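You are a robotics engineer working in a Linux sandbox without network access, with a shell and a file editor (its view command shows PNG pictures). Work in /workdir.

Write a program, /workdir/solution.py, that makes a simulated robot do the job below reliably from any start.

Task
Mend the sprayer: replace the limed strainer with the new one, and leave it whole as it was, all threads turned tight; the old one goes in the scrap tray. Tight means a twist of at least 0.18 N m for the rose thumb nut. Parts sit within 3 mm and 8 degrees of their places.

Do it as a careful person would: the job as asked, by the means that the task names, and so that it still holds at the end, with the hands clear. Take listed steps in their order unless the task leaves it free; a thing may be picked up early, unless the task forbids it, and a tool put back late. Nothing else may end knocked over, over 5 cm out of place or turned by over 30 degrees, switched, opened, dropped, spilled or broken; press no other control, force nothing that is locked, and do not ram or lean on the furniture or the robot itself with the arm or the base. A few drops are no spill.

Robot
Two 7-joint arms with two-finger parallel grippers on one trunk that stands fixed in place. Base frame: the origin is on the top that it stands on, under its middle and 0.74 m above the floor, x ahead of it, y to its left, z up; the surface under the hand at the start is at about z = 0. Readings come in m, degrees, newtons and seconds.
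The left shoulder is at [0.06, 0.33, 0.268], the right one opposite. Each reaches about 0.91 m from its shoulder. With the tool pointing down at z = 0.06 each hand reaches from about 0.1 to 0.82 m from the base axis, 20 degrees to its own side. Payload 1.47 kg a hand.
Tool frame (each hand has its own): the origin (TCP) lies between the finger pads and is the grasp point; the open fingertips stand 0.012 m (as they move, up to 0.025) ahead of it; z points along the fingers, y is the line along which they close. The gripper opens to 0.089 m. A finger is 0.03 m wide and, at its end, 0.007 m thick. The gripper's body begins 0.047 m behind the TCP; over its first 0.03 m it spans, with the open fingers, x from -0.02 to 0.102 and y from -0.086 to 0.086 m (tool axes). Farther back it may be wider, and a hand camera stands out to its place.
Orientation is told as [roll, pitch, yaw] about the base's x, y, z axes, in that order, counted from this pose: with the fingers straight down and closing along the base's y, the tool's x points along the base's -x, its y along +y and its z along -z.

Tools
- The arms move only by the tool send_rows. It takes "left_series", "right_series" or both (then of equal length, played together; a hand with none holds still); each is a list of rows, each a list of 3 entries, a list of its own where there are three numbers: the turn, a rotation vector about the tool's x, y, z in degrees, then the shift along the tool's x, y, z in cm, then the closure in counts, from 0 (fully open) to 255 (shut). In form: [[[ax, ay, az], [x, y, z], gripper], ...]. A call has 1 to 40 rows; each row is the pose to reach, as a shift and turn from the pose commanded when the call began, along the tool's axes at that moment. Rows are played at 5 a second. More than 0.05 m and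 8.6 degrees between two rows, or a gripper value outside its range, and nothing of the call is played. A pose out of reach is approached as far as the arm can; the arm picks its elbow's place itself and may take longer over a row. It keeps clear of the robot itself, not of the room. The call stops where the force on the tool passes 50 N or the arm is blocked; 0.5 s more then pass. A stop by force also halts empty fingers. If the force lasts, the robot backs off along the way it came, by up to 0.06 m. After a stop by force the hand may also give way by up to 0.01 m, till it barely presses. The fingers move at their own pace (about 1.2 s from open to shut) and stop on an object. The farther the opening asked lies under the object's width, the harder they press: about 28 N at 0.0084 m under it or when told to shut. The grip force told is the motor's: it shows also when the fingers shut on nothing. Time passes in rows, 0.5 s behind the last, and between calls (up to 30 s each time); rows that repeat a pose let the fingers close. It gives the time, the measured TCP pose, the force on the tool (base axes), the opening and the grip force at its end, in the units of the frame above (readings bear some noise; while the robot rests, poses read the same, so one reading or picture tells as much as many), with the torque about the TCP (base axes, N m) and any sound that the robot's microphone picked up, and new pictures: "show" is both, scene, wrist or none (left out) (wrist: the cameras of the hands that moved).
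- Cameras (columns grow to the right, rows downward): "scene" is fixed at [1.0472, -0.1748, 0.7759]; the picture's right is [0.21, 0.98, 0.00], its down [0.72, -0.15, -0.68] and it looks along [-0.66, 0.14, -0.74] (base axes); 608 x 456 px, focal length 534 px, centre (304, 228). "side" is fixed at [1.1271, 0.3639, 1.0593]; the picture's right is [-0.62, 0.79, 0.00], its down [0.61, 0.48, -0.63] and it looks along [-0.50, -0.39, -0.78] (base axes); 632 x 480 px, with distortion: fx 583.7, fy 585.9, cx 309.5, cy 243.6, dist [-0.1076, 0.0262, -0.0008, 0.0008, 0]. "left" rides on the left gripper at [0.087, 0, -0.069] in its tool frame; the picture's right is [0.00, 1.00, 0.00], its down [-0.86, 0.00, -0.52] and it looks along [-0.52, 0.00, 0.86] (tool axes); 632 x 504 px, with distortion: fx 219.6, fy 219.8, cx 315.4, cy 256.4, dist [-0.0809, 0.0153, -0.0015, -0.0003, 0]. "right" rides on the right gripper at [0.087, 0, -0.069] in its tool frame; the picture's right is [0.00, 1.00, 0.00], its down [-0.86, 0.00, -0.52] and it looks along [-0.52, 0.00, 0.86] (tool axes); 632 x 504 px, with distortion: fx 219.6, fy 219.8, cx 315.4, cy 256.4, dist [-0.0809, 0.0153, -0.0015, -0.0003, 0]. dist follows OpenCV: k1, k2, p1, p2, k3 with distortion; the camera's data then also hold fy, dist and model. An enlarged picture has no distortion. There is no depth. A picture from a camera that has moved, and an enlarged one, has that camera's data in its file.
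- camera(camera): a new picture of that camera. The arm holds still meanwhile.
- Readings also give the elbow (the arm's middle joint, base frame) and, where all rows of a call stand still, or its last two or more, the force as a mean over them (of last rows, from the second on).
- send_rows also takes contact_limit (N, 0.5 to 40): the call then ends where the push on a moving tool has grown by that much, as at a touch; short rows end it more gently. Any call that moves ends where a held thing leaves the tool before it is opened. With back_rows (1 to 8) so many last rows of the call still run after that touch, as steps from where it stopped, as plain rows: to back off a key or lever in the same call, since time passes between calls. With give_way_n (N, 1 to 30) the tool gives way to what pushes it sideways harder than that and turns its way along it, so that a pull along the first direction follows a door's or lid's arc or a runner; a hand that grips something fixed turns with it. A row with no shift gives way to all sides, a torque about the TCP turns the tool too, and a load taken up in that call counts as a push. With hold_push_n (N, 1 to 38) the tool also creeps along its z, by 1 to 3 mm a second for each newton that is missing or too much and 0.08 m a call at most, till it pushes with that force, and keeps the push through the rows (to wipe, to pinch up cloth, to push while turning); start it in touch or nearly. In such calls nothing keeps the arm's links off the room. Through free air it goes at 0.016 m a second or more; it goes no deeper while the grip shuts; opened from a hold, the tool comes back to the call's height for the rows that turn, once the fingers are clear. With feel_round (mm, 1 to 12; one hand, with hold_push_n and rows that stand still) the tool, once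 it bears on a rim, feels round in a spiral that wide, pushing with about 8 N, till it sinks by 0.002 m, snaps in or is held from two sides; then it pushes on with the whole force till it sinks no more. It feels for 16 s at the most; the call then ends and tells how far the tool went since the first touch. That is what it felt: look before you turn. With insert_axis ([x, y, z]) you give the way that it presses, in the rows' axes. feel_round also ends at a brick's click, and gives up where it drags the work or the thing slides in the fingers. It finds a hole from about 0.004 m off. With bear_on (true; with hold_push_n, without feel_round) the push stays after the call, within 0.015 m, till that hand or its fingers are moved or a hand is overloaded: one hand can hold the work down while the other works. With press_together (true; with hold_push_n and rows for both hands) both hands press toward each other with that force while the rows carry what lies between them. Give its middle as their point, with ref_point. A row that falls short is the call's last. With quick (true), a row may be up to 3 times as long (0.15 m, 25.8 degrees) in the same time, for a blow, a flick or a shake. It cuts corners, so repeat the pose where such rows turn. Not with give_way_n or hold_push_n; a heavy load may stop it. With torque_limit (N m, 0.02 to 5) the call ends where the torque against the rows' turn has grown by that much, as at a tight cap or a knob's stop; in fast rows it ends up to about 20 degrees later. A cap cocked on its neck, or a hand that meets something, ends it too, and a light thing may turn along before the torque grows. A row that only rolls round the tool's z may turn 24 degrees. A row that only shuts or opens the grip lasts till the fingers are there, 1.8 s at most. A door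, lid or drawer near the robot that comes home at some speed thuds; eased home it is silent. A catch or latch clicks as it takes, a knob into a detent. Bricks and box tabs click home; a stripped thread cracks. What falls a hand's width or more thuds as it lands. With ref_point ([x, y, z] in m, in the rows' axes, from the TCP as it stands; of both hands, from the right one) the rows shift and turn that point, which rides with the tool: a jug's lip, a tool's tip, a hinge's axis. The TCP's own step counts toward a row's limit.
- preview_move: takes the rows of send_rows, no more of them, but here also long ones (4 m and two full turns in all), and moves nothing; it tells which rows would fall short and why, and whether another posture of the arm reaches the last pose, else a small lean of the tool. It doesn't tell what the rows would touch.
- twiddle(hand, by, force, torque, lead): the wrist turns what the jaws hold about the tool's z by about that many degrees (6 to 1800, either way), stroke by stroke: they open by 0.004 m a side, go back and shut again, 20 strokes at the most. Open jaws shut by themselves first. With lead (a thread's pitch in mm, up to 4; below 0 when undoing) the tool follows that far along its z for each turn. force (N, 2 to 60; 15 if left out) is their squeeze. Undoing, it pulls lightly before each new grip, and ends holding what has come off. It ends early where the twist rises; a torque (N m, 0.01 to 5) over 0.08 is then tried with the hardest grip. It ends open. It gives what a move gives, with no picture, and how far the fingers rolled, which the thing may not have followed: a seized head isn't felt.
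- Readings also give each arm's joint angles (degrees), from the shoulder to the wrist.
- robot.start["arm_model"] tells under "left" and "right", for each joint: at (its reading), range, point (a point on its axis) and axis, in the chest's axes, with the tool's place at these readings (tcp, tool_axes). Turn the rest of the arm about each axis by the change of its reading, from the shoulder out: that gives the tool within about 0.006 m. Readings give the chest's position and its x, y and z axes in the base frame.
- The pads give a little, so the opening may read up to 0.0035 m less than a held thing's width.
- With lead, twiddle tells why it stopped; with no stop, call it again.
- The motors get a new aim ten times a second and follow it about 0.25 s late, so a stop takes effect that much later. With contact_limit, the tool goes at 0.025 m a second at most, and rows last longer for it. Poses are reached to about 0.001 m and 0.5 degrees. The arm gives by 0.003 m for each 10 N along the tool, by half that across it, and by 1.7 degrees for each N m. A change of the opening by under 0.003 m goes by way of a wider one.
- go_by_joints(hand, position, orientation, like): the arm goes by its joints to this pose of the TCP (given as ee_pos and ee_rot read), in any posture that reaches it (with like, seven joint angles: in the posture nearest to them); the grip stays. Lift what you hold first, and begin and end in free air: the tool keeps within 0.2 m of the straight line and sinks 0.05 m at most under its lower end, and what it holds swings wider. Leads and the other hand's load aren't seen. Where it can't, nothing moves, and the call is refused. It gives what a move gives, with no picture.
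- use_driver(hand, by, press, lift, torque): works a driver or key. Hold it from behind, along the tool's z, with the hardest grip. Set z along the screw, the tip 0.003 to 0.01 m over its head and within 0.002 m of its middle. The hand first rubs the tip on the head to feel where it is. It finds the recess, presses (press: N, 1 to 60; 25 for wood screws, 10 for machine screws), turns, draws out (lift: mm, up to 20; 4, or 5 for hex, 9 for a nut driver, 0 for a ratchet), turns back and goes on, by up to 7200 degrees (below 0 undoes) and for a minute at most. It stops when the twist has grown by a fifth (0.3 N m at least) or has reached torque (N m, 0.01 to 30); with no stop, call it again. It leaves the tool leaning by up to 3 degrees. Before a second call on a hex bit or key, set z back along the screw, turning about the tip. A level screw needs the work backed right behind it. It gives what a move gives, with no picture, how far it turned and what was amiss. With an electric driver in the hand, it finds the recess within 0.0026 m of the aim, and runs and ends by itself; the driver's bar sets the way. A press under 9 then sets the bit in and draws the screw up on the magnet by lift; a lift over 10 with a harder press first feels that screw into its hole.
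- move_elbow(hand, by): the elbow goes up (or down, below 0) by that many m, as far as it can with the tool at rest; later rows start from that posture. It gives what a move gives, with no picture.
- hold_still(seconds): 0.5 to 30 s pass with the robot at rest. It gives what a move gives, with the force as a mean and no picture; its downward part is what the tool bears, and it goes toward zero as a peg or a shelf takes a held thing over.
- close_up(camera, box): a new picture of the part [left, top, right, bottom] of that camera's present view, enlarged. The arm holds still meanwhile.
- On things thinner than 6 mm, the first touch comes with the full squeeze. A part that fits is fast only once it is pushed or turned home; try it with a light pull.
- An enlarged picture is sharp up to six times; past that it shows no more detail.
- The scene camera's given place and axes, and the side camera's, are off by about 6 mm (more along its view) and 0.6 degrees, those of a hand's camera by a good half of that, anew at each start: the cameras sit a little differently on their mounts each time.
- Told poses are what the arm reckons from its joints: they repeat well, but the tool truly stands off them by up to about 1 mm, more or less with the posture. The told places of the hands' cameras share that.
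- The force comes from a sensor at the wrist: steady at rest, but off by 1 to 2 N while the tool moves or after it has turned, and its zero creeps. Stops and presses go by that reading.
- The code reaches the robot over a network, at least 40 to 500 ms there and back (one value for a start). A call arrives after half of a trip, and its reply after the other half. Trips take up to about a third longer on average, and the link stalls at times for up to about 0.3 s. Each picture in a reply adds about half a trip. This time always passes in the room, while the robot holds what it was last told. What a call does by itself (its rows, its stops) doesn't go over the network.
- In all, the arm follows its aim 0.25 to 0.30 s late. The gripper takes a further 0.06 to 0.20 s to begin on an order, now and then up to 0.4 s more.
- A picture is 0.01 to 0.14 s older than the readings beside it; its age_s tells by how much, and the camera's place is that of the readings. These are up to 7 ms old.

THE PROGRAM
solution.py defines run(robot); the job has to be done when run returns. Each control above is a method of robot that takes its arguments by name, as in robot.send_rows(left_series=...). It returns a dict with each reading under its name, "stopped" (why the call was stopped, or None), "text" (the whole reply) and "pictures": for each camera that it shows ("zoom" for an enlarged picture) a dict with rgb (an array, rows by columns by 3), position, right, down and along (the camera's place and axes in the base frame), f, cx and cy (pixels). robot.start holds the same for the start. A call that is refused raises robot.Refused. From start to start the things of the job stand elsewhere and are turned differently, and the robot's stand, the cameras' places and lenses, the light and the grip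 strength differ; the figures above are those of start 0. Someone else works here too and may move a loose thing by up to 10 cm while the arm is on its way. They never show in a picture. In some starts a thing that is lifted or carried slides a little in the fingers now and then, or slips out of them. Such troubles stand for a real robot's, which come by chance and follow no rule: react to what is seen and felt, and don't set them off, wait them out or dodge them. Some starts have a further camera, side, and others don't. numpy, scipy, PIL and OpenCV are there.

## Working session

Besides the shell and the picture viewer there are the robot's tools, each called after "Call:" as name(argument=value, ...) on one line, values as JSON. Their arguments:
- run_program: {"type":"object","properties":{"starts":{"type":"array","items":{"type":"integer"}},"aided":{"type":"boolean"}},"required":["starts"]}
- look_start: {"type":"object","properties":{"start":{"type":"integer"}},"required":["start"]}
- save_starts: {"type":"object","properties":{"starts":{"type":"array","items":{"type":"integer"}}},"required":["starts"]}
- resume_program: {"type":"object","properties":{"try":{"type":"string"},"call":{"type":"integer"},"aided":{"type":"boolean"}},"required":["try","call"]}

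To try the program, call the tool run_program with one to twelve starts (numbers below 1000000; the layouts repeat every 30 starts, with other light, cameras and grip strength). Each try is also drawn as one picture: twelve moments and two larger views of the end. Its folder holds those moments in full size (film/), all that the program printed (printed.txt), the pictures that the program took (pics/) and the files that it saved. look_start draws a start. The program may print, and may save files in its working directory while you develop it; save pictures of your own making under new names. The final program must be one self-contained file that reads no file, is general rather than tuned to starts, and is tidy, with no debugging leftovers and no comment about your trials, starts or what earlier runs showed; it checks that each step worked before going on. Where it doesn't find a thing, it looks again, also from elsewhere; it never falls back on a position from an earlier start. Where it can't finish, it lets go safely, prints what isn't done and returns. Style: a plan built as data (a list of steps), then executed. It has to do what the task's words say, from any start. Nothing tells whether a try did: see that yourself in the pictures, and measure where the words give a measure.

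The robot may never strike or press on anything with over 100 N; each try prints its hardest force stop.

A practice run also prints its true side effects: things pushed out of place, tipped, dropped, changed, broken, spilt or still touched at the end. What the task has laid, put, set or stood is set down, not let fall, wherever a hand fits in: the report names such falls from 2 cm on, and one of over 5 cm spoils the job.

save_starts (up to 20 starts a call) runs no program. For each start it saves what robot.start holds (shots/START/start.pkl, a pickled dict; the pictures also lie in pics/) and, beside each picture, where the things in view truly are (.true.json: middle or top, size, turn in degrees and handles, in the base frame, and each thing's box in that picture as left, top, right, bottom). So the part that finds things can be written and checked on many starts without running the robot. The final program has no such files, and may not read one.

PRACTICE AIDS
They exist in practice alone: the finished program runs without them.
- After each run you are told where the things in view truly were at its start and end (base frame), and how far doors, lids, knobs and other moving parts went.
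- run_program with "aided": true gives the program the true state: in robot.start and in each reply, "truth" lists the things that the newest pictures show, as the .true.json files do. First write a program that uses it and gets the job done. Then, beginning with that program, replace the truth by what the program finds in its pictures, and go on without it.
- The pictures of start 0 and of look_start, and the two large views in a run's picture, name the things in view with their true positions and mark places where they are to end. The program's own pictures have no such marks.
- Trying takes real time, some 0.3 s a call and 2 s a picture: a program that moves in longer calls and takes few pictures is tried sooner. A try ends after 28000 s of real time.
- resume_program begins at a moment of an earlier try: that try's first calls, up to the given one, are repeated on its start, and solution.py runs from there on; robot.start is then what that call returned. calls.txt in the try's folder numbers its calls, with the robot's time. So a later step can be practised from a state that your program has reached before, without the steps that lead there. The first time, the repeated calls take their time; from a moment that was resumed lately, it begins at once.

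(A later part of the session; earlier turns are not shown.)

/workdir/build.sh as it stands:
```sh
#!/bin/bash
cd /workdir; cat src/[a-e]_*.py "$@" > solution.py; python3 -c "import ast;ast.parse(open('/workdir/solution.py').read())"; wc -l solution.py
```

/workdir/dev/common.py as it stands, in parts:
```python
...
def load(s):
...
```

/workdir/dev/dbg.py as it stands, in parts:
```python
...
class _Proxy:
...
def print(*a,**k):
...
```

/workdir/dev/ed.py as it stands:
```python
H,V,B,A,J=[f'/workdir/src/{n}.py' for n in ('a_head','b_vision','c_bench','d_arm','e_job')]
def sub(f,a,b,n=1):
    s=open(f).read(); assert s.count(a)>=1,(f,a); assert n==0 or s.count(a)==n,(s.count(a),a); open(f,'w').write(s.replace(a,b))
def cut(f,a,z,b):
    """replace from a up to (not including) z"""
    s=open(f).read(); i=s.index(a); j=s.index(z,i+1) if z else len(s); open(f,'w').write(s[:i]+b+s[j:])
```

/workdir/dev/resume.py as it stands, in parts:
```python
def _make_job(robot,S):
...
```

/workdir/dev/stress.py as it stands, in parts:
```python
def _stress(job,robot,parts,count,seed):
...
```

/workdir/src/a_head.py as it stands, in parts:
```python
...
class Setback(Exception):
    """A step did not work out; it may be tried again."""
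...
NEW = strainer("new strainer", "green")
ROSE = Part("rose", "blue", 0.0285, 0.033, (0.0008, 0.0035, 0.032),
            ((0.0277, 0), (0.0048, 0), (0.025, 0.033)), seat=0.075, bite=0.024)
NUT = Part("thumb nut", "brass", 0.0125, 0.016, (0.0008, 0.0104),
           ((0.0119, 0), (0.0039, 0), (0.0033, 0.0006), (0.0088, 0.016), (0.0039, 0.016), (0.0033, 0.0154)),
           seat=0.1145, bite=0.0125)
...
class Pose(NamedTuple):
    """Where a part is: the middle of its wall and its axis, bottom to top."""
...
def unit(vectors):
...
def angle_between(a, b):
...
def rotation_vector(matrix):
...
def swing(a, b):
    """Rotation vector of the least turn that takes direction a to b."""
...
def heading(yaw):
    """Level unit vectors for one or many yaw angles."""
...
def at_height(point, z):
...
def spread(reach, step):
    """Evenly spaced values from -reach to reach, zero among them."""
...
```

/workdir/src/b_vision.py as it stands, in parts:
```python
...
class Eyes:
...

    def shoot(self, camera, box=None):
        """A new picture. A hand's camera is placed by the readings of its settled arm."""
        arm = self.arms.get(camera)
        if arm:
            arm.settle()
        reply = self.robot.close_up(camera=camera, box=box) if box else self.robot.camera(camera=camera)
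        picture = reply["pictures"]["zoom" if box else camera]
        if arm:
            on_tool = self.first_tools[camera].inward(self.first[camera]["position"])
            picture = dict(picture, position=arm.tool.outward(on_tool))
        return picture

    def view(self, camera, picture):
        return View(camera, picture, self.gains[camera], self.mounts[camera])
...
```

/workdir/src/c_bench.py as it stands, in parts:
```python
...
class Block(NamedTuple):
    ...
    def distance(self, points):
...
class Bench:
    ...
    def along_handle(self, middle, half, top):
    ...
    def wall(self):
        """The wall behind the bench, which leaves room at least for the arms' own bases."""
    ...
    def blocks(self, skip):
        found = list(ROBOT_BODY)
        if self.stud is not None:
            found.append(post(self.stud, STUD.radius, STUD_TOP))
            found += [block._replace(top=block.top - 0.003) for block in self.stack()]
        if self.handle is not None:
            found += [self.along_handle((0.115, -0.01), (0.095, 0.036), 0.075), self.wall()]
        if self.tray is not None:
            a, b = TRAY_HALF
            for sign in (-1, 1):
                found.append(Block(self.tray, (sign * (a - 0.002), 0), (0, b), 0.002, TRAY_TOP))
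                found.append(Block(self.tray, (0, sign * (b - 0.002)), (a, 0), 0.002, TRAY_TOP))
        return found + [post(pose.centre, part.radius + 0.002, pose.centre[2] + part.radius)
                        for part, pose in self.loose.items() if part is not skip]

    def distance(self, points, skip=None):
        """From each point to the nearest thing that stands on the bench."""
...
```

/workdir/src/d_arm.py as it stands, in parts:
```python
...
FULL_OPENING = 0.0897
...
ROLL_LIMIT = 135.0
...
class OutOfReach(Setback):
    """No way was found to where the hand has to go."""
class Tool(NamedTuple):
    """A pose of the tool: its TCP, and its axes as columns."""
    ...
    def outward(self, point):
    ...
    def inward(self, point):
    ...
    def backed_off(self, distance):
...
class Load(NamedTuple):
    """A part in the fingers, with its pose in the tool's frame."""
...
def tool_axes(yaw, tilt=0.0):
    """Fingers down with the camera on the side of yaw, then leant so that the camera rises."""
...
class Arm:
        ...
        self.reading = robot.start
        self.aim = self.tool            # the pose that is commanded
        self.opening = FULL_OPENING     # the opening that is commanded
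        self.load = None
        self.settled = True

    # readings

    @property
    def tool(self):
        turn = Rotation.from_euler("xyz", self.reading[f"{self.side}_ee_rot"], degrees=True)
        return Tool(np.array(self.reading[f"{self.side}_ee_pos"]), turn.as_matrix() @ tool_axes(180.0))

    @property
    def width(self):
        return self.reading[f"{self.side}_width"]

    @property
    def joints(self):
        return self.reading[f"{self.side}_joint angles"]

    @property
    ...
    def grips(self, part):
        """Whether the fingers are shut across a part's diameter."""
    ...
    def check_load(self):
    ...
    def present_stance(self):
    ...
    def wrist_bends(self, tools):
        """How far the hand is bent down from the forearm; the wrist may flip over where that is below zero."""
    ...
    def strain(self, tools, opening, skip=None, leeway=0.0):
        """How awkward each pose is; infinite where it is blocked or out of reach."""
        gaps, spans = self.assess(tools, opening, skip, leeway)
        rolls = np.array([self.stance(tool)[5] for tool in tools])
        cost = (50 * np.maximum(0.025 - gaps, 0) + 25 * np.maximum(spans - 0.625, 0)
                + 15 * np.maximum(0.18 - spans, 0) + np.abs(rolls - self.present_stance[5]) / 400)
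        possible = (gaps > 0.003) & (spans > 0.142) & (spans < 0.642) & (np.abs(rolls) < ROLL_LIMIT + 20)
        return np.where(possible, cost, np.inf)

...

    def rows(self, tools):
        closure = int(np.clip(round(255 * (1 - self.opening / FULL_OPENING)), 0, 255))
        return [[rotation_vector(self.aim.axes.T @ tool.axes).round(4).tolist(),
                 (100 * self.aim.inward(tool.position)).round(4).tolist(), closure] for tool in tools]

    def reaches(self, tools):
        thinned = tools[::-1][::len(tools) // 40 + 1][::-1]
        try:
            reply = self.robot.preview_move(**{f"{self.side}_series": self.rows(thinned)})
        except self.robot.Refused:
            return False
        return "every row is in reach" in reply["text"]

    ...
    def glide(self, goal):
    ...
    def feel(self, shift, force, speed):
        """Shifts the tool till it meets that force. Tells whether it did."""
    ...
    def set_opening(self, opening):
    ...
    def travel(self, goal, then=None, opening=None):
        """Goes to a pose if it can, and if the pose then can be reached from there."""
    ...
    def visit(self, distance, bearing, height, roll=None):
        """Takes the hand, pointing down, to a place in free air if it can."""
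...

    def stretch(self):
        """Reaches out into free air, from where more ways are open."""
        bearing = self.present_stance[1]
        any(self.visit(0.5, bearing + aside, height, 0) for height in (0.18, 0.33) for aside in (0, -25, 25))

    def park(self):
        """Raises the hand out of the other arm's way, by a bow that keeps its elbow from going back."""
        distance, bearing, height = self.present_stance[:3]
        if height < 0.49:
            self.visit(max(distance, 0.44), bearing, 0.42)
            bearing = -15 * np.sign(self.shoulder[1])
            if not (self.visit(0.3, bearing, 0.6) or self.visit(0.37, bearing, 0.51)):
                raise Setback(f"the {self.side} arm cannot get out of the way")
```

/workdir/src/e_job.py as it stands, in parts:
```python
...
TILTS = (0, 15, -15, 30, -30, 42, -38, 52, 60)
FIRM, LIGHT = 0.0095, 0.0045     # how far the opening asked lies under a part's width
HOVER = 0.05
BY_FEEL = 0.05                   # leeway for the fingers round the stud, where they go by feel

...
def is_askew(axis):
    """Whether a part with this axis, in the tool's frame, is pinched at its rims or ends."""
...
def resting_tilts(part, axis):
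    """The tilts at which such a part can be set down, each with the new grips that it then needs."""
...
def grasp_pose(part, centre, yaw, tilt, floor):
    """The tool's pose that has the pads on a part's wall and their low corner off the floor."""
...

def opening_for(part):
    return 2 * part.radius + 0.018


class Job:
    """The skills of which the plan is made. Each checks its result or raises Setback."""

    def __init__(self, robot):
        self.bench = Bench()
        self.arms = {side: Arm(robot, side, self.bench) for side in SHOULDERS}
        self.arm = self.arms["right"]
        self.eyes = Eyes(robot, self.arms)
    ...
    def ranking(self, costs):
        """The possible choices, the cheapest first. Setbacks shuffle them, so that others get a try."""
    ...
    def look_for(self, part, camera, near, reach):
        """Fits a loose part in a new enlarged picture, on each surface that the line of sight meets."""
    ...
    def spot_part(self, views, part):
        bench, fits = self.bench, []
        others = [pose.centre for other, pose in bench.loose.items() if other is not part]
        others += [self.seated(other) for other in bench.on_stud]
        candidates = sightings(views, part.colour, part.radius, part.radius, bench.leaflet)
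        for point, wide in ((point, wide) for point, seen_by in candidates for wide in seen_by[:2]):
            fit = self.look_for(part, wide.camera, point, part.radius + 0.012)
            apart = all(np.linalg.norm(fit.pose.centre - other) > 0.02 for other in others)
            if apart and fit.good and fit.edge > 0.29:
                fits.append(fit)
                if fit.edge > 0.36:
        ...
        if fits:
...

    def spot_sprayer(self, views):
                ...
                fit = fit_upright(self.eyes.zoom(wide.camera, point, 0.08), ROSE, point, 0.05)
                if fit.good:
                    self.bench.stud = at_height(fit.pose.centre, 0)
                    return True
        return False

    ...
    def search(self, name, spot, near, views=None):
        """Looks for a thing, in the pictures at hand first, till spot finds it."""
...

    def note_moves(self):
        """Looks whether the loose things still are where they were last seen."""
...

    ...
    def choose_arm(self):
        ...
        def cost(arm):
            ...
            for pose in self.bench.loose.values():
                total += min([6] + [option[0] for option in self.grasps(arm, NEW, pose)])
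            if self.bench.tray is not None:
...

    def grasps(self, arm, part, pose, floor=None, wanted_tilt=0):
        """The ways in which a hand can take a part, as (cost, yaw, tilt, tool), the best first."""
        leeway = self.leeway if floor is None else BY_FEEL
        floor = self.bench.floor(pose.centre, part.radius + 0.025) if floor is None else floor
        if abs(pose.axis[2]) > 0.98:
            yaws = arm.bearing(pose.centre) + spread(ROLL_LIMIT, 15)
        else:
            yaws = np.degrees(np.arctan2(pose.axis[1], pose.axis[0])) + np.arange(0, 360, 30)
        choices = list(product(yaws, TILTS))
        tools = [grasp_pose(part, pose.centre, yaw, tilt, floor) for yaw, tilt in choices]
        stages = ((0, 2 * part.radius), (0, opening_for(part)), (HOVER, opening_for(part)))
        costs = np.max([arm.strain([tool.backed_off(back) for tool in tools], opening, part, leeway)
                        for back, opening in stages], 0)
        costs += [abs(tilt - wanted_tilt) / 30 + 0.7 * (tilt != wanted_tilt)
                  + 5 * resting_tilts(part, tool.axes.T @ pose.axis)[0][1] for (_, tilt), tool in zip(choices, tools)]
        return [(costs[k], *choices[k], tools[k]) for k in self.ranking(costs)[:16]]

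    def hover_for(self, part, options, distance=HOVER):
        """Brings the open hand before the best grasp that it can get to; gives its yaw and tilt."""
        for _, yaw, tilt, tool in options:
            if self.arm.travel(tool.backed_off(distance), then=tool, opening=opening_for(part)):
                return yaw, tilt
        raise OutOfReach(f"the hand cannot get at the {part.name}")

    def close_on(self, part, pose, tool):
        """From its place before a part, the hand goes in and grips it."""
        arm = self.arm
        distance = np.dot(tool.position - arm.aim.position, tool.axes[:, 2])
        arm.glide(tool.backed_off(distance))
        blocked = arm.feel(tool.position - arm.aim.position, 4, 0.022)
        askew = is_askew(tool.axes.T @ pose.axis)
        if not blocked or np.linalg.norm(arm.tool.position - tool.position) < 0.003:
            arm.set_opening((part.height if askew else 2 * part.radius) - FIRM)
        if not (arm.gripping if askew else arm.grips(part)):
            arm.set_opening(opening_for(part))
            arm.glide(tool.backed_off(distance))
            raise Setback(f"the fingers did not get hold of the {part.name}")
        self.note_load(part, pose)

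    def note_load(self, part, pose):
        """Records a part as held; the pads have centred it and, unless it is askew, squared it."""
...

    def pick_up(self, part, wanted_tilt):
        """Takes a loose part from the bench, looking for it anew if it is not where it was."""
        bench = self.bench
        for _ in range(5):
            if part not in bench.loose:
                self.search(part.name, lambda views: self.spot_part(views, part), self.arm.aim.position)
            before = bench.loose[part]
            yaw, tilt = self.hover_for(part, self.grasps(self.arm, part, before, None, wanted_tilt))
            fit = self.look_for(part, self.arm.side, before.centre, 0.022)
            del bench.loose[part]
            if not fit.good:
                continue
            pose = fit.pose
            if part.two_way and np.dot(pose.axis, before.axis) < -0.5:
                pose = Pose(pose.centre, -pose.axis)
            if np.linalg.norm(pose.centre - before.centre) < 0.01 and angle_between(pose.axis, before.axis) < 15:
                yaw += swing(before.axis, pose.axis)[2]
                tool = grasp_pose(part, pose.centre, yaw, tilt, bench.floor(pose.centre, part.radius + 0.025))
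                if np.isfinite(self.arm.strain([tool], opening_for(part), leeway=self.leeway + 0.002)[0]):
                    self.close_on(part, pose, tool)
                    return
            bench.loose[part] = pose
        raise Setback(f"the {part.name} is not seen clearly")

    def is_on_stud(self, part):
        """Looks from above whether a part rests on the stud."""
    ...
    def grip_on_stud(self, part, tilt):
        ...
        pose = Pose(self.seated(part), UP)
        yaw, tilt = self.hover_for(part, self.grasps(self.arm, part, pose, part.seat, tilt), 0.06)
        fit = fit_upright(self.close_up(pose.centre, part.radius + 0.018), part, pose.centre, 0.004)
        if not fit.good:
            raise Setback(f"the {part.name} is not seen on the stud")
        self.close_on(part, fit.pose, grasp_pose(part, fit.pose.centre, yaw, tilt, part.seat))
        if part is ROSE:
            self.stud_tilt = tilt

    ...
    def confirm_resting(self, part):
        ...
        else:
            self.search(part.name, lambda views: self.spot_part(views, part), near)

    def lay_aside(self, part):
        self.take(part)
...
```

```bash
cd /workdir && python3 - <<'E'
exec(open('dev/ed.py').read())
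sub(A,'''                + 15 * np.maximum(0.18 - spans, 0) + np.abs(rolls - self.present_stance[5]) / 400)''',
'''                + 15 * np.maximum(0.18 - spans, 0) + 3 * np.maximum(0.1 - self.wrist_bends(tools), 0)
                + np.abs(rolls - self.present_stance[5]) / 400)''')
cut(A,'    def stretch(self):','    def park(','''    def stretch(self):
        """Reaches out into free air, from where more ways are open, and unwinds the arm if need be."""
        bearing, wound = self.present_stance[1], max(abs(self.joints[2]), abs(self.joints[4])) > 95
        if wound and self.bench.stud is not None:
            bearing = np.clip(self.bearing(self.bench.stud), -30, 30)
        heights = (0.38,) if wound else (0.18, 0.33)
        if any(self.visit(0.5, bearing + aside, height, 0) for height in heights for aside in (0, -25, 25)) and wound:
            like = [np.sign(self.shoulder[1]) * -self.present_stance[1], 0, 0, 80, 0, 90, 0]
            self.reading = self.robot.go_by_joints(hand=self.side, position=self.reading[f"{self.side}_ee_pos"],
                                                   orientation=self.reading[f"{self.side}_ee_rot"], like=like)
            self.aim, self.settled = self.tool, False
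            self.check_load()

''')
sub(J,'''        if fit.good:
            self.arm.load = Load(part, Pose(tool.inward(fit.pose.centre), tool.axes.T @ fit.pose.axis))
        return fit.good
''','''        seen = fit.sure if is_askew(self.arm.load.pose.axis) else fit.good
        if seen:
            self.arm.load = Load(part, Pose(tool.inward(fit.pose.centre), tool.axes.T @ fit.pose.axis))
        return seen
''')
E
(echo; echo -n "_STATE="; tail -1 runs/014_start33/state.txt; cat <<'E'
def run(robot):
    robot=_Proxy(robot); job=_make_job(robot,_STATE); arm=job.arm; arm.opening=0.042
    arm.visit(0.5,-25,0.3,0)
    try:
        arm.reading=robot.go_by_joints(hand='left',position=arm.reading['left_ee_pos'],orientation=arm.reading['left_ee_rot'],like=[25,40,0,60,170,-80,-170]); arm.aim=arm.tool
        print(arm.joints, arm.reading['text'][-300:])
        arm.visit(0.55,-15,0.1,0); print(arm.joints)
        arm.stretch(); print(arm.joints, arm.tool.position)
    except Exception as e: print('E',e)
    _stress(job,robot,(NUT,NEW),9,2)
E
) > dev/e6.py; ./build.sh dev/dbg.py dev/resume.py dev/stress.py dev/e6.py
```

```text
1985 solution.py
```

Call:
resume_program(try="runs/014_start33", call=81, aided=true)

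```text
start 33: the program ran to its end; ended at 301 s after 373 calls; force stops 0; side effects: none; picture: runs/016_start33/film.png
truly, at the start (base frame, m): new strainer middle [0.725, 0.104, 0.011], turned 160.0 degrees; spray rose middle [0.6, 0.05, 0.092], turned 90.0 degrees; rose thumb nut middle [0.6, 0.05, 0.116], turned 90.0 degrees; gun scrap top [0.303, 0.173, 0.004], turned 156.0 degrees; leaflet middle [0.61, -0.139, 0.133], turned 175.0 degrees; scrap tray middle [0.303, 0.173, 0.014], turned 156.0 degrees
truly, at the end (base frame, m): new strainer middle [0.725, 0.104, 0.011], turned 160.0 degrees; spray rose middle [0.6, 0.05, 0.092], turned 90.0 degrees; rose thumb nut middle [0.837, -0.014, 0.013], turned -64.0 degrees; gun scrap top [0.303, 0.173, 0.004], turned 156.0 degrees; scrap tray middle [0.303, 0.173, 0.014], turned 156.0 degrees; leaflet middle [0.61, -0.139, 0.133], turned 175.0 degrees
[14.8, 44.5, 29.5, 44.1, 159.5, -94.6, -170.0] : [0.1, -0.5, 0.0]
right_moment: [0.08, 0.02, 0.01]
right_width: 0.0888
right_finger_force: 0.2
right_joint angles: [28.5, -7.7, -10.4, 57.1, -2.1, 130.5, -132.9]
right_elbow: [0.0752, -0.3331, 0.5651]
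chest position: [0.0, 0.0, 0.2682]
chest axes: [[1.0, 0.0, 0.0], [0.0, 1.0, 0.0], [0.0, 0.0, 1.0]]
[6.2, 59.5, 24.1, 50.8, 158.5, -73.5, -169.8]
[6.2, 59.5, 24.1, 50.8, 158.5, -73.5, -169.8] [0.5905 0.1876 0.0995]
Setback while trying to get: the hand cannot get at the thumb nut.
Setback while trying to get: the hand cannot get at the thumb nut.
Setback while trying to get: the hand cannot get at the thumb nut.
Setback while trying to get: the hand cannot get at the thumb nut.
Setback while trying to get: the hand cannot get at the thumb nut.
Setback while trying to get: the hand cannot get at the thumb nut.
Setback while trying to get: the hand cannot get at the thumb nut.
Setback while trying to get: the hand cannot get at the thumb nut.
LOST thumb nut
Setback while trying to get: the hand cannot get at the new strainer.
Setback while trying to get: the hand cannot get at the new strainer.
Setback while trying to get: the hand cannot get at the new strainer.
Setback while trying to get: the hand cannot get at the new strainer.
Setback while trying to get: the hand cannot get at the new strainer.
Setback while trying to get: the hand cannot get at the new strainer.
Setback while trying to get: the hand cannot get at the new strainer.
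Setback while trying to get: the hand cannot get at the new strainer.
LOST new strainer
```

```bash
cd /workdir && python3 - <<'E'
exec(open('dev/ed.py').read())
cut(A,'    def stretch(self):','    def park(','''    def stretch(self):
        """Reaches out into free air, from where more ways are open, and unwinds the arm if need be."""
        def merit(bearing):
            room = self.bench.distance(self.shoulder + 0.5 * heading(bearing))
            return min(room, 0.3) - abs(bearing - self.present_stance[1]) / 1000

        bearings = sorted(spread(45, 15), key=merit, reverse=True)[:3]
        if (any(self.visit(0.5, bearing, height, 0) for bearing in bearings for height in (0.27, 0.2))
                and max(abs(self.joints[2]), abs(self.joints[4])) > 95):
            like = [-np.sign(self.shoulder[1]) * self.present_stance[1], 0, 0, 80, 0, 90, 0]
            self.reading = self.robot.go_by_joints(hand=self.side, position=at_height(self.aim.position, 0.38).tolist(),
                                                   orientation=self.reading[f"{self.side}_ee_rot"], like=like)
            self.aim, self.settled = self.tool, False
            self.check_load()

''')
E
./build.sh dev/dbg.py dev/resume.py dev/stress.py dev/e6.py
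```

```text
1987 solution.py
```

Call:
resume_program(try="runs/014_start33", call=81, aided=true)

```text
start 33: the program ran to its end; ended at 656 s after 343 calls; force stops 0; side effects: none; picture: runs/017_start33/film.png
truly, at the start (base frame, m): new strainer middle [0.725, 0.104, 0.011], turned 160.0 degrees; spray rose middle [0.6, 0.05, 0.092], turned 90.0 degrees; rose thumb nut middle [0.6, 0.05, 0.116], turned 90.0 degrees; gun scrap top [0.303, 0.173, 0.004], turned 156.0 degrees; leaflet middle [0.61, -0.139, 0.133], turned 175.0 degrees; scrap tray middle [0.303, 0.173, 0.014], turned 156.0 degrees
truly, at the end (base frame, m): new strainer middle [0.611, -0.027, 0.011], turned -147.0 degrees; spray rose middle [0.6, 0.05, 0.092], turned 90.0 degrees; rose thumb nut middle [0.598, 0.093, 0.013], turned 17.0 degrees; gun scrap top [0.303, 0.173, 0.004], turned 156.0 degrees; leaflet middle [0.609, -0.145, 0.133], turned 175.0 degrees; scrap tray middle [0.303, 0.173, 0.014], turned 156.0 degrees
[16.1, 44.1, 25.6, 44.0, 162.2, -94.3, -171.8]  [0.1, -0.5, -0.2]
right_moment: [0.07, 0.02, 0.01]
right_width: 0.0888
right_finger_force: 0.2
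right_joint angles: [28.5, -7.7, -10.4, 57.1, -2.1, 130.5, -132.9]
right_elbow: [0.0752, -0.3331, 0.5651]
chest position: [0.0, 0.0, 0.2682]
chest axes: [[1.0, 0.0, 0.0], [0.0, 1.0, 0.0], [0.0, 0.0, 1.0]]
[4.5, 59.8, 28.4, 51.4, 154.7, -74.0, -167.9]
[8.2, 5.4, -8.8, 85.6, 0.8, 88.9, -0.6] [0.5597 0.3301 0.3803]
!! 81 heard: thud
Setback while trying to recover: the hand cannot get at the thumb nut.
Setback while trying to recover: the hand cannot get at the thumb nut.
Setback while trying to recover: the hand cannot get at the thumb nut.
Setback while trying to recover: the hand cannot get at the thumb nut.
Setback while trying to recover: the fingers did not get hold of the thumb nut.
Setback while trying to recover: the fingers did not get hold of the thumb nut.
Setback while trying to recover: the thumb nut is not seen clearly.
Setback while trying to recover: the fingers did not get hold of the thumb nut.
DROP 0 call 82 thumb nut -> [ 0.002 -0.043  0.013] tilt 0 FAILED 186 s
Setback while trying to recover: the hand cannot get at the new strainer.
Setback while trying to recover: the hand cannot get at the new strainer.
Setback while trying to recover: the hand cannot get at the new strainer.
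Setback while trying to recover: the fingers did not get hold of the new strainer.
Setback while trying to recover: the fingers did not get hold of the new strainer.
Setback while trying to recover: the fingers did not get hold of the new strainer.
Setback while trying to recover: the fingers did not get hold of the new strainer.
Setback while trying to recover: the fingers did not get hold of the new strainer.
DROP 1 call 235 new strainer -> [-0.011  0.077  0.011] tilt 180 FAILED 128 s
```

```bash
cd /workdir && W=150 ./lg 017_start33 80 330 | grep -v "fit_resting.*e=\.[01]\| hold \| move hand\|^\[[0-9. ]*\] l [0-9]* \[" | head -120; ls runs/017_start33/pics | wc -l
```

```text
[80 301.9] TRUTH {rose thumb nut: ([.598 .094 .148] 0 25.0)}
[81 303.1] TRUTH {rose thumb nut: ([.598 .093 .013] 0 17.0)}
[87 304.6] fit_resting side thumb nut -> Fit([.5882 .0933 .0164] [0. 0. 1.] e=.44 c=.98) .1s
[87 304.6] ### Setback while trying to recover: the hand cannot get at the thumb nut.
[89 312.3] ### Setback while trying to recover: the hand cannot get at the thumb nut.
[91 313.7] ### Setback while trying to recover: the hand cannot get at the thumb nut.
[95 320.4] hover_for thumb nut -> (-114.1406 15) .0s
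[97 321.8] fit_resting left thumb nut -> Fit([.5633 .0706 .0935] [-.4 -.92 -0. ] e=.23 c=.04) 1.3s
[97 321.8] fit_resting left thumb nut -> Fit([.5646 .0718 .1205] [ .42 .91 -0. ] e=.23 c=.05) 1.4s
[97 321.8] fit_resting left thumb nut -> Fit([.5932 .1015 .0185] [-.67 .74 -0. ] e=.22 c=.43) 1.3s
[98 321.8] TRUTH {limed strainer: ([.6 .05 .092] 0 90.0)}
[101 321.8] fit_resting scene thumb nut -> Fit([.6057 .1036 .0412] [ .01 -0. 1. ] e=.47 c=.96) 2.2s
[103 332.7] hover_for thumb nut -> (-97.5362 0) .0s
[105 334.1] fit_resting left thumb nut -> Fit([ .6092 .1043 -.0012] [ .45 -.48 .75] e=.26 c=.85) 1.7s
[105 334.1] fit_resting left thumb nut -> Fit([.6028 .0764 .0732] [-.99 .14 .07] e=.27 c=.62) 1.5s
[105 334.1] ### Setback while trying to recover: the hand cannot get at the thumb nut.
[111 348.5] hover_for thumb nut -> (441.7037 0) .0s
[113 349.9] fit_resting left thumb nut -> Fit([.6069 .1017 .104 ] [ .01 .83 -.56] e=.45 c=.07) 1.5s
[113 349.9] fit_resting left thumb nut -> Fit([ .5819 .0254 -.0182] [-.25 .83 -.49] e=.37 c=.22) 1.4s
[117 349.9] fit_resting side thumb nut -> Fit([.5882 .0933 .0164] [0. 0. 1.] e=.44 c=.98) .1s
[118 349.9] preview left hand would fall short: row 16 17 18 19 20 (row 16: joint 7 at its end (1 is at the shoulder); short by .002 m and 66.0 degree
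[119 349.9] preview left hand would fall short: row 17 18 19 20 21 (row 17: joint 7 at its end (1 is at the shoulder); short by .0 m and 61.0 degrees;
[121 358.8] hover_for thumb nut -> (65.8594 -15) .1s
[123 360.2] fit_resting left thumb nut -> Fit([.5985 .0939 .0164] [0. 0. 1.] e=.50 c=.97) .1s
[125 362.7] hover_for thumb nut -> (51.3232 -15) .0s
[127 364.1] fit_resting left thumb nut -> Fit([.5992 .0936 .0164] [0. 0. 1.] e=.50 c=.98) .1s
[129 368.4] l 12 contact=4 [.6065 .1031 .056] [.0 -15.3 -128.7] F [.1 -.1 1.0] Mz -.01 w .0424 .1 STOP9
[136 372.1] fit_resting left thumb nut -> Fit([.5992 .0937 .0164] [0. 0. 1.] e=.50 c=.98) .1s
[139 383.3] hover_for thumb nut -> (-128.6654 15) .1s
[141 384.8] fit_resting left thumb nut -> Fit([.5942 .0948 .0185] [ .7 -.72 -0. ] e=.25 c=.70) 1.7s
[142 384.8] preview left hand would fall short: row 16 17 18 19 20 (row 16: joint 7 at its end (1 is at the shoulder); short by .0 m and 71.0 degrees;
[143 384.8] preview left hand would fall short: row 17 18 19 20 21 (row 17: joint 7 at its end (1 is at the shoulder); short by .0 m and 64.0 degrees;
[146 394.6] hover_for thumb nut -> (254.0833 30) .1s
[148 396.0] fit_resting left thumb nut -> Fit([.6 .0912 .1075] [-.06 .98 .21] e=.28 c=.36) 1.7s
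[148 396.0] fit_resting left thumb nut -> Fit([.5831 .0897 .1093] [0. .99 .12] e=.31 c=.37) 1.4s
[148 396.0] fit_resting left thumb nut -> Fit([.5969 .0933 .0164] [0. 0. 1.] e=.48 c=.96) .0s
[151 403.2] hover_for thumb nut -> (-128.7957 15) .0s
[153 404.6] fit_resting left thumb nut -> Fit([.5968 .0932 .0164] [0. 0. 1.] e=.34 c=.59) 1.5s
[155 413.5] l 12 contact=4 [.6041 .1023 .0564] [-.3 15.1 51.2] F [-.4 .1 1.2] Mz -.01 w .0424 .0 STOP9
[162 417.2] fit_resting side thumb nut -> Fit([.5882 .0935 .0164] [0. 0. 1.] e=.44 c=.98) .1s
[165 422.3] hover_for thumb nut -> (-114.1257 15) .0s
[167 423.7] fit_resting left thumb nut -> Fit([.5627 .0703 .0935] [-.42 -.91 -0. ] e=.23 c=.02) 1.3s
[167 423.7] fit_resting left thumb nut -> Fit([.5645 .072 .1205] [ .42 .91 -0. ] e=.23 c=.05) 1.5s
[171 423.7] fit_resting scene thumb nut -> Fit([.6057 .1036 .0412] [ .01 -0. 1. ] e=.48 c=.98) 2.0s
[173 435.5] hover_for thumb nut -> (-67.5362 0) .0s
[175 436.9] fit_resting left thumb nut -> Fit([ .5641 .164 -.0136] [-.38 -.84 -.39] e=.22 c=.03) 1.5s
[175 436.9] fit_resting left thumb nut -> Fit([.62 .06 .0935] [-.93 -.36 -0. ] e=.22 c=.03) 1.3s
[179 436.9] fit_resting side thumb nut -> Fit([.5882 .0935 .0164] [0. 0. 1.] e=.44 c=.98) .1s
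[182 448.1] hover_for thumb nut -> (-114.1257 15) .0s
[184 449.6] fit_resting left thumb nut -> Fit([.5629 .0699 .0935] [-.38 -.93 -0. ] e=.23 c=.02) 1.5s
[184 449.6] fit_resting left thumb nut -> Fit([.5643 .0713 .1205] [ .38 .93 -0. ] e=.22 c=.07) 1.6s
[188 449.6] fit_resting side thumb nut -> Fit([.5791 .1042 .0298] [.01 0. 1. ] e=.40 c=.84) 2.5s
[191 462.0] hover_for thumb nut -> (-113.5141 15) .0s
[193 463.5] fit_resting left thumb nut -> Fit([.5965 .0932 .0164] [0. 0. 1.] e=.49 c=.83) .1s
[196 468.3] hover_for thumb nut -> (-113.8104 15) .0s
[198 469.8] fit_resting left thumb nut -> Fit([.5684 .1003 .0128] [0. .95 .32] e=.25 c=.03) 1.2s
[198 469.8] ### Setback while trying to recover: the thumb nut is not seen clearly.
[202 469.8] fit_resting side thumb nut -> Fit([.5881 .0935 .0164] [0. 0. 1.] e=.40 c=.93) 2.2s
[203 469.8] preview left hand would fall short: row 32 33 34 35 36 37 38 39 (row 32: joint 7 at its end (1 is at the shoulder); short by .0 m and 56.0
[204 469.8] preview left hand would fall short: row 17 18 19 20 21 (row 17: joint 7 at its end (1 is at the shoulder); short by .0 m and 56.0 degrees;
[207 482.9] hover_for thumb nut -> (-114.1297 42) .1s
[209 484.3] fit_resting left thumb nut -> Fit([.5969 .0933 .0164] [0. 0. 1.] e=.52 c=.96) .1s
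[211 488.9] l 11 contact=4 [.6035 .108 .0447] [.0 42.1 65.9] F [.1 .8 .8] Mz -.02 w .0424 .1 STOP11
[213 491.1] ### DROP 0 call 82 thumb nut -> [ .002 -.043 .013] tilt 0 FAILED 186 s
[218 498.3] hover_for new strainer -> (-108.1774 0) .0s
[220 499.7] fit_resting left new strainer -> Fit([.7236 .1045 .011 ] [0. 0. 1.] e=.53 c=.88) .1s
[222 501.9] hover_for new strainer -> (-108.7724 0) .0s
[224 503.4] fit_resting left new strainer -> Fit([.7237 .1042 .011 ] [0. 0. 1.] e=.54 c=.79) .1s
[226 508.2] l 12 contact=4 [.7241 .1042 .0296] [.1 .0 71.2] F [.2 -.2 .2] Mz .0 w .0412 .1
[227 509.9] TRUTH {new strainer: ([.724 .105 .011] 0 160.0)}
[228 512.1] l 7 contact=10 [.724 .1044 .0595] [.1 .0 71.2] F [-.4 .0 -.1] Mz -.01 w .024 23.8
[228 512.1] TRUTH {new strainer: ([.724 .105 .041] 0 160.0)}
[230 513.5] fit_held left new strainer -> Fit([.7236 .1062 .0388] [ 0. -0. 1.] e=.56 c=.43) .3s
[230 513.5] inspect_load -> True ([-.0015 .0009 .0203] [ 0. -0. -1.]) .4s
[232 518.4] TRUTH {new strainer: ([.599 .048 .154] 0 151.0)}
[233 519.6] TRUTH {new strainer: ([.611 .023 .153] 0 151.0)}
[234 521.1] TRUTH {new strainer: ([.604 -.024 .017] 155 -163.0)}
[235 522.5] TRUTH {new strainer: ([.611 -.027 .011] 180 -147.0)}
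[240 522.5] fit_resting scene new strainer -> Fit([ .6149 -.0211 .0301] [0. .01 1. ] e=.49 c=.87) 2.5s
[243 534.7] hover_for new strainer -> (57.6777 0) .0s
[245 536.2] fit_resting left new strainer -> Fit([ .6115 -.0277 .011 ] [0. 0. 1.] e=.53 c=.88) .1s
[245 536.2] ### Setback while trying to recover: the hand cannot get at the new strainer.
[248 542.2] ### Setback while trying to recover: the hand cannot get at the new strainer.
[251 544.8] ### Setback while trying to recover: the hand cannot get at the new strainer.
[257 553.2] hover_for new strainer -> (57.0328 0) .0s
[259 554.6] fit_resting left new strainer -> Fit([ .6117 -.0279 .011 ] [0. 0. 1.] e=.55 c=.88) .1s
[261 559.5] l 12 contact=4 [.6127 -.0276 .0454] [.0 -.2 -122.8] F [-.1 .3 .2] Mz .01 w .042 .1 STOP12
[261 559.5] TRUTH {leaflet: ([.61 -.14 .133] 0 175.0)}
[263 561.7] TRUTH {leaflet: ([.61 -.14 .133] 0 176.0)}
[268 563.2] fit_resting scene new strainer -> Fit([ .615 -.0207 .0305] [-0. .01 1. ] e=.49 c=.87) 2.5s
[271 570.4] hover_for new strainer -> (57.7162 0) .0s
[273 571.9] fit_resting left new strainer -> Fit([ .6115 -.028 .011 ] [0. 0. 1.] e=.53 c=.89) .1s
[276 575.0] hover_for new strainer -> (57.0096 0) .0s
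[278 576.5] fit_resting left new strainer -> Fit([ .6113 -.0281 .011 ] [0. 0. 1.] e=.55 c=.89) .1s
[280 581.3] l 12 contact=4 [.6123 -.0278 .0438] [.0 .2 -122.9] F [.1 .4 .0] Mz .01 w .042 .0 STOP12
[280 581.3] TRUTH {leaflet: ([.609 -.141 .133] 0 175.0)}
[281 582.4] TRUTH {leaflet: ([.609 -.142 .133] 0 175.0)}
[287 585.2] fit_resting scene new strainer -> Fit([ .6157 -.0197 .0318] [.01 .01 1. ] e=.49 c=.87) 2.4s
[290 592.3] hover_for new strainer -> (57.8221 0) .0s
[292 593.7] fit_resting left new strainer -> Fit([ .6113 -.0279 .011 ] [0. 0. 1.] e=.54 c=.90) .1s
[295 596.9] hover_for new strainer -> (57.0094 0) .0s
[297 598.4] fit_resting left new strainer -> Fit([ .6114 -.0277 .011 ] [0. 0. 1.] e=.54 c=.89) .1s
[299 603.4] l 12 contact=4 [.612 -.028 .0412] [.4 .0 -122.9] F [.3 .6 .5] Mz .0 w .042 .1 STOP12
[299 603.4] TRUTH {leaflet: ([.609 -.143 .133] 0 175.0)}
[306 607.3] fit_resting scene new strainer -> Fit([ .6154 -.0202 .0312] [.01 .01 1. ] e=.50 c=.87) 2.3s
[309 614.4] hover_for new strainer -> (57.7667 0) .0s
[311 615.8] fit_resting left new strainer -> Fit([ .6114 -.0278 .011 ] [0. 0. 1.] e=.53 c=.89) .1s
[314 619.0] hover_for new strainer -> (57.0183 0) .0s
[316 620.4] fit_resting left new strainer -> Fit([ .6116 -.0279 .011 ] [0. 0. 1.] e=.55 c=.89) .1s
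[318 625.6] l 12 contact=4 [.6121 -.0272 .0389] [.3 .0 -122.8] F [.6 .7 .3] Mz .01 w .042 .0 STOP12
[318 625.6] TRUTH {leaflet: ([.609 -.144 .133] 0 175.0)}
[325 629.5] fit_resting scene new strainer -> Fit([ .6158 -.0195 .032 ] [.01 .01 1. ] e=.49 c=.87) 2.2s
[328 636.3] hover_for new strainer -> (57.8406 0) .0s
[330 637.7] fit_resting left new strainer -> Fit([ .6116 -.0279 .011 ] [0. 0. 1.] e=.53 c=.89) .1s
212
```

```bash
cd /workdir && python3 dev/cases.py 017_start33:87,101,123,209,240,245 >/dev/null; ls runs/017_start33/pics | sed -n 60,100p | tr '\n' ' '
```

```text
216_side.png 217_zoom.json 217_zoom.png 221_zoom.json 221_zoom.png 230_zoom.json 230_zoom.png 231_left.json 231_left.png 232_scene.json 232_scene.png 233_side.json 233_side.png 234_zoom.json 234_zoom.png 240_zoom.json 240_zoom.png 244_zoom.json 244_zoom.png 250_left.json 250_left.png 251_scene.json 251_scene.png 252_side.json 252_side.png 253_zoom.json 253_zoom.png 258_zoom.json 258_zoom.png 266_zoom.json 266_zoom.png 271_zoom.json 271_zoom.png 278_left.json 278_left.png 279_scene.json 279_scene.png 280_side.json 280_side.png 281_zoom.json 281_zoom.png 
```

View /workdir/pics/m.png

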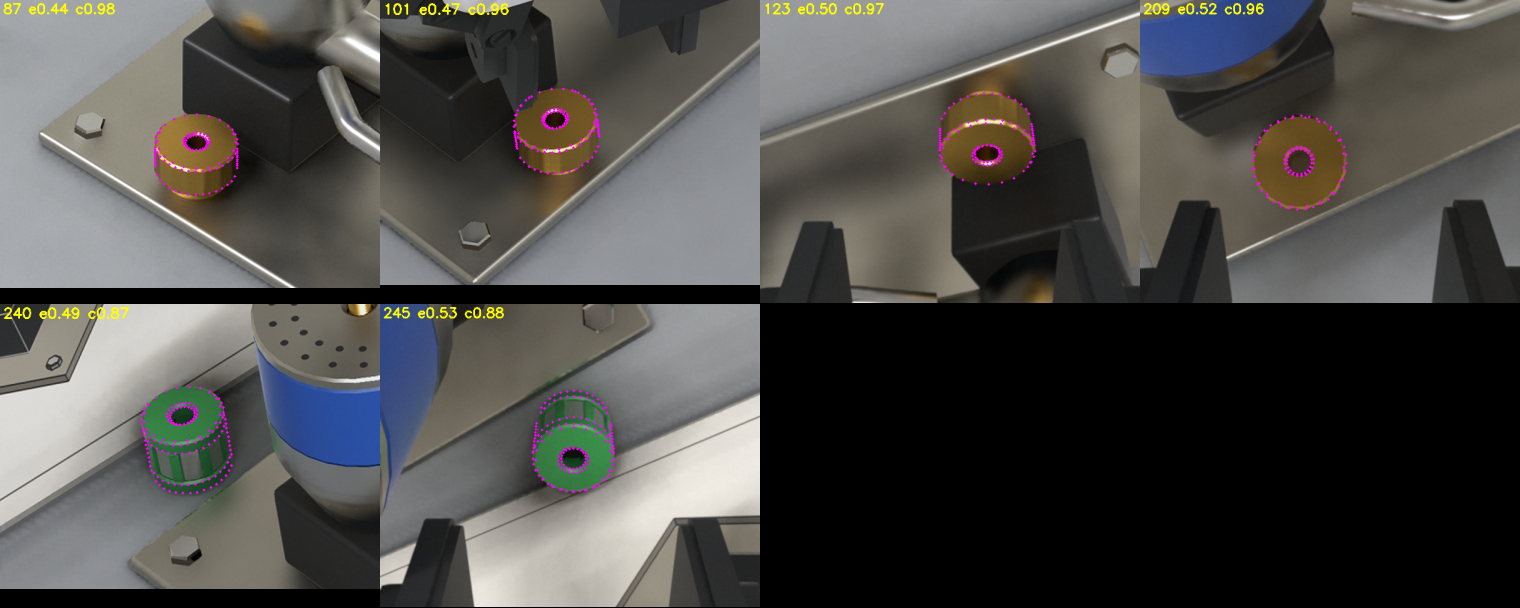

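View /workdir/runs/017_start33/film.png

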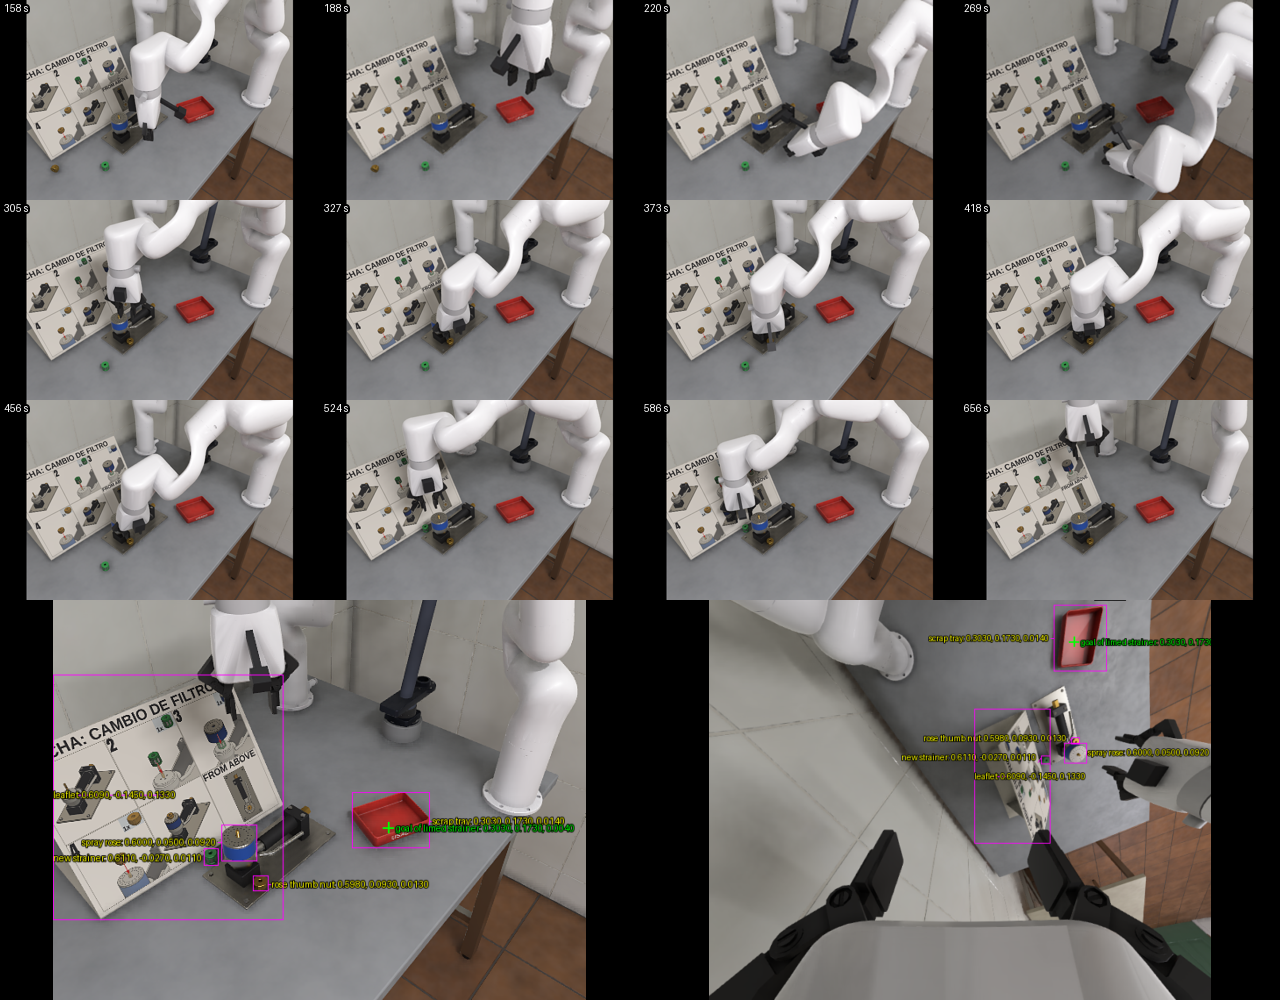

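```bash
cd /workdir && python3 - <<'E'
exec(open('dev/ed.py').read())
cut(A,'    def rows(self, tools):','    def reaches(','''    def rows(self, tools):
        closure = int(np.clip(round(255 * (1 - self.opening / FULL_OPENING)), 0, 255))
        rows, turn = [], np.zeros(3)
        for tool in tools:
            least = rotation_vector(self.aim.axes.T @ tool.axes)
            turn = least - 360 * unit(least) * (np.linalg.norm(least - turn) > 180)
            rows.append([turn.round(4).tolist(), (100 * self.aim.inward(tool.position)).round(4).tolist(), closure])
        return rows

''')
sub(B,'''            found += [self.along_handle((0.115, -0.01), (0.095, 0.036), 0.075), self.wall()]''',
'''            found += [self.along_handle((0.04, -0.007), (0.018, 0.021), 0.07),
                      self.along_handle((0.127, -0.01), (0.083, 0.036), 0.075), self.wall()]''')
sub(J,'''def opening_for(part):
    return 2 * part.radius + 0.018
''','''def opening_for(part):
    return 2 * part.radius + WIDE


class Grasp(NamedTuple):
    cost: float
    yaw: float
    tilt: float
    opening: float
    tool: Tool
''')
sub(J,'''HOVER = 0.05
''','''WIDE, NARROW = 0.018, 0.007      # and how far over it, to go round the part
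HOVER = 0.05
''')
cut(J,'    def grasps(self','    def note_load(','''    def grasps(self, arm, part, pose, floor=None, wanted_tilt=0):
        """The ways in which a hand can take a part, the best first."""
        leeway, spares = (self.leeway, (WIDE, NARROW)) if floor is None else (BY_FEEL, (WIDE,))
        floor = self.bench.floor(pose.centre, part.radius + 0.025) if floor is None else floor
        if abs(pose.axis[2]) > 0.98:
            yaws = arm.bearing(pose.centre) + spread(ROLL_LIMIT, 15)
        else:
            yaws = np.degrees(np.arctan2(pose.axis[1], pose.axis[0])) + np.arange(0, 360, 30)
        choices, found = list(product(yaws, TILTS)), []
        tools = [grasp_pose(part, pose.centre, yaw, tilt, floor) for yaw, tilt in choices]
        shut = arm.strain(tools, 2 * part.radius, part, leeway)
        for spare in spares:
            opening = 2 * part.radius + spare
            strains = [arm.strain([tool.backed_off(back) for tool in tools], opening, part, leeway)
                       for back in (0, HOVER)]
            for (yaw, tilt), tool, strain in zip(choices, tools, np.max([shut, *strains], 0)):
                axis = tool.axes.T @ pose.axis
                if spare == WIDE or not is_askew(axis):
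                    cost = (strain + abs(tilt - wanted_tilt) / 30 + 0.7 * (tilt != wanted_tilt)
                            + 5 * resting_tilts(part, axis)[0][1] + 0.1 * (spare == NARROW))
                    found.append(Grasp(cost, yaw, tilt, opening, tool))
        return [found[k] for k in self.ranking(np.array([grasp.cost for grasp in found]))[:24]]

    def hover_for(self, part, grasps, distance=HOVER):
        """Brings the open hand before the best grasp that it can get to, and gives that grasp."""
        for grasp in grasps:
            if self.arm.travel(grasp.tool.backed_off(distance), then=grasp.tool, opening=grasp.opening):
                return grasp
        self.bench.loose.pop(part, None)
        raise OutOfReach(f"the hand cannot get at the {part.name}")

    def close_on(self, part, pose, tool):
        """From its place before a part, the hand goes in and grips it."""
        arm, opening = self.arm, self.arm.opening
        before = tool.backed_off(np.dot(tool.position - arm.aim.position, tool.axes[:, 2]))
        arm.glide(before)
        blocked = arm.feel(tool.position - arm.aim.position, 4, 0.022)
        askew = is_askew(tool.axes.T @ pose.axis)
        if not blocked or np.linalg.norm(arm.tool.position - tool.position) < part.bite - 0.007:
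            arm.set_opening((part.height if askew else 2 * part.radius) - FIRM)
        if not (arm.gripping if askew else arm.grips(part)):
            arm.set_opening(opening)
            arm.glide(before)
            raise Setback(f"the fingers did not get hold of the {part.name}")
        self.note_load(part, pose)

''')
sub(J,'[option[0] for option in self.grasps(arm, NEW, pose)]','[grasp.cost for grasp in self.grasps(arm, NEW, pose)]')
cut(J,'    def pick_up(self','    def is_on_stud(','''    def pick_up(self, part, wanted_tilt):
        """Takes a loose part from the bench, looking for it anew if it is not where it was."""
        arm, bench = self.arm, self.bench
        for _ in range(5):
            from_above = self.find(part, arm.aim.position) if part not in bench.loose else None
            before = bench.loose[part]
            grasp = self.hover_for(part, self.grasps(arm, part, before, None, wanted_tilt))
            fit = self.look_for(part, arm.side, bench.loose.pop(part).centre, 0.022)
            if from_above and not fit.clear:
                fit = from_above
            if not fit.good:
                continue
            pose = fit.pose
            if part.two_way and np.dot(pose.axis, before.axis) < -0.5:
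                pose = Pose(pose.centre, -pose.axis)
            if np.linalg.norm(pose.centre - before.centre) < 0.01 and angle_between(pose.axis, before.axis) < 15:
                tool = grasp_pose(part, pose.centre, grasp.yaw + swing(before.axis, pose.axis)[2], grasp.tilt,
                                  bench.floor(pose.centre, part.radius + 0.025))
                if np.isfinite(arm.strain([tool], grasp.opening, leeway=self.leeway + 0.002)[0]):
                    self.close_on(part, pose, tool)
                    return
            bench.loose[part] = pose
        raise Setback(f"the {part.name} is not seen clearly")

''')
sub(J,'''        yaw, tilt = self.hover_for(part, self.grasps(self.arm, part, pose, part.seat, tilt), 0.06)
''','''        grasp = self.hover_for(part, self.grasps(self.arm, part, pose, part.seat, tilt), 0.06)
''')
sub(J,'''grasp_pose(part, fit.pose.centre, yaw, tilt, part.seat))
        if part is ROSE:
            self.stud_tilt = tilt''','''grasp_pose(part, fit.pose.centre, grasp.yaw, grasp.tilt, part.seat))
        if part is ROSE:
            self.stud_tilt = grasp.tilt''')
sub(J,'''    def note_moves(self):''','''    def find(self, part, near):
        """Searches for a loose part. Gives its fit from right above, if the hand's camera gets there."""
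        arm, bench = self.arm, self.bench
        self.search(part.name, lambda views: self.spot_part(views, part), near)
        point = bench.loose[part].centre
        eye = at_height(point + 0.03 * unit(point - bench.stud), 0.24)
        turns = [tool_axes(arm.bearing(point) + roll, tilt) for roll in spread(ROLL_LIMIT, 22.5) for tilt in (0, 25)]
        tools = [Tool(eye - axes @ self.eyes.on_tool(arm.side), axes) for axes in turns]
        if any(arm.travel(tools[k]) for k in self.ranking(arm.strain(tools, arm.width))[:5]):
            fit = self.look_for(part, arm.side, point, 0.028)
            if fit.clear:
                bench.loose[part] = fit.pose
                return fit
        return None

    def note_moves(self):''')
sub(J,'''            self.search(part.name, lambda views: self.spot_part(views, part), near)

    def lay_aside''','''            self.find(part, near)

    def lay_aside''')
sub(J,'if apart and fit.good and fit.edge > 0.29:','if apart and fit.clear:')
sub(V,'''    @property
    def sure(self):''','''    @property
    def clear(self):
        return self.good and self.edge > 0.3

    @property
    def sure(self):''')
sub(V,'''        if arm:
            on_tool = self.first_tools[camera].inward(self.first[camera]["position"])
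            picture = dict(picture, position=arm.tool.outward(on_tool))
        return picture
''','''        return dict(picture, position=arm.tool.outward(self.on_tool(camera))) if arm else picture
''')
sub(V,'''    def shoot(self, camera, box=None):''','''    def on_tool(self, camera):
        """The told place of a hand's camera in its tool's frame."""
        return self.first_tools[camera].inward(self.first[camera]["position"])

    def shoot(self, camera, box=None):''')
E
(echo; echo -n "_STATE="; tail -1 runs/014_start33/state.txt; cat <<'E'
def run(robot):
    robot=_Proxy(robot); job=_make_job(robot,_STATE); arm=job.arm; arm.opening=arm.width
    job.bench.loose={}
    _stress(job,robot,(NUT,NEW),9,3)
E
) > dev/e6.py; ./build.sh dev/dbg.py dev/resume.py dev/stress.py dev/e6.py; tail -2 runs/017_start33/calls.txt | cut -c1-200
```

```text
2022 solution.py
423 654.4 s send_rows
424 655.6 s move_elbow
```

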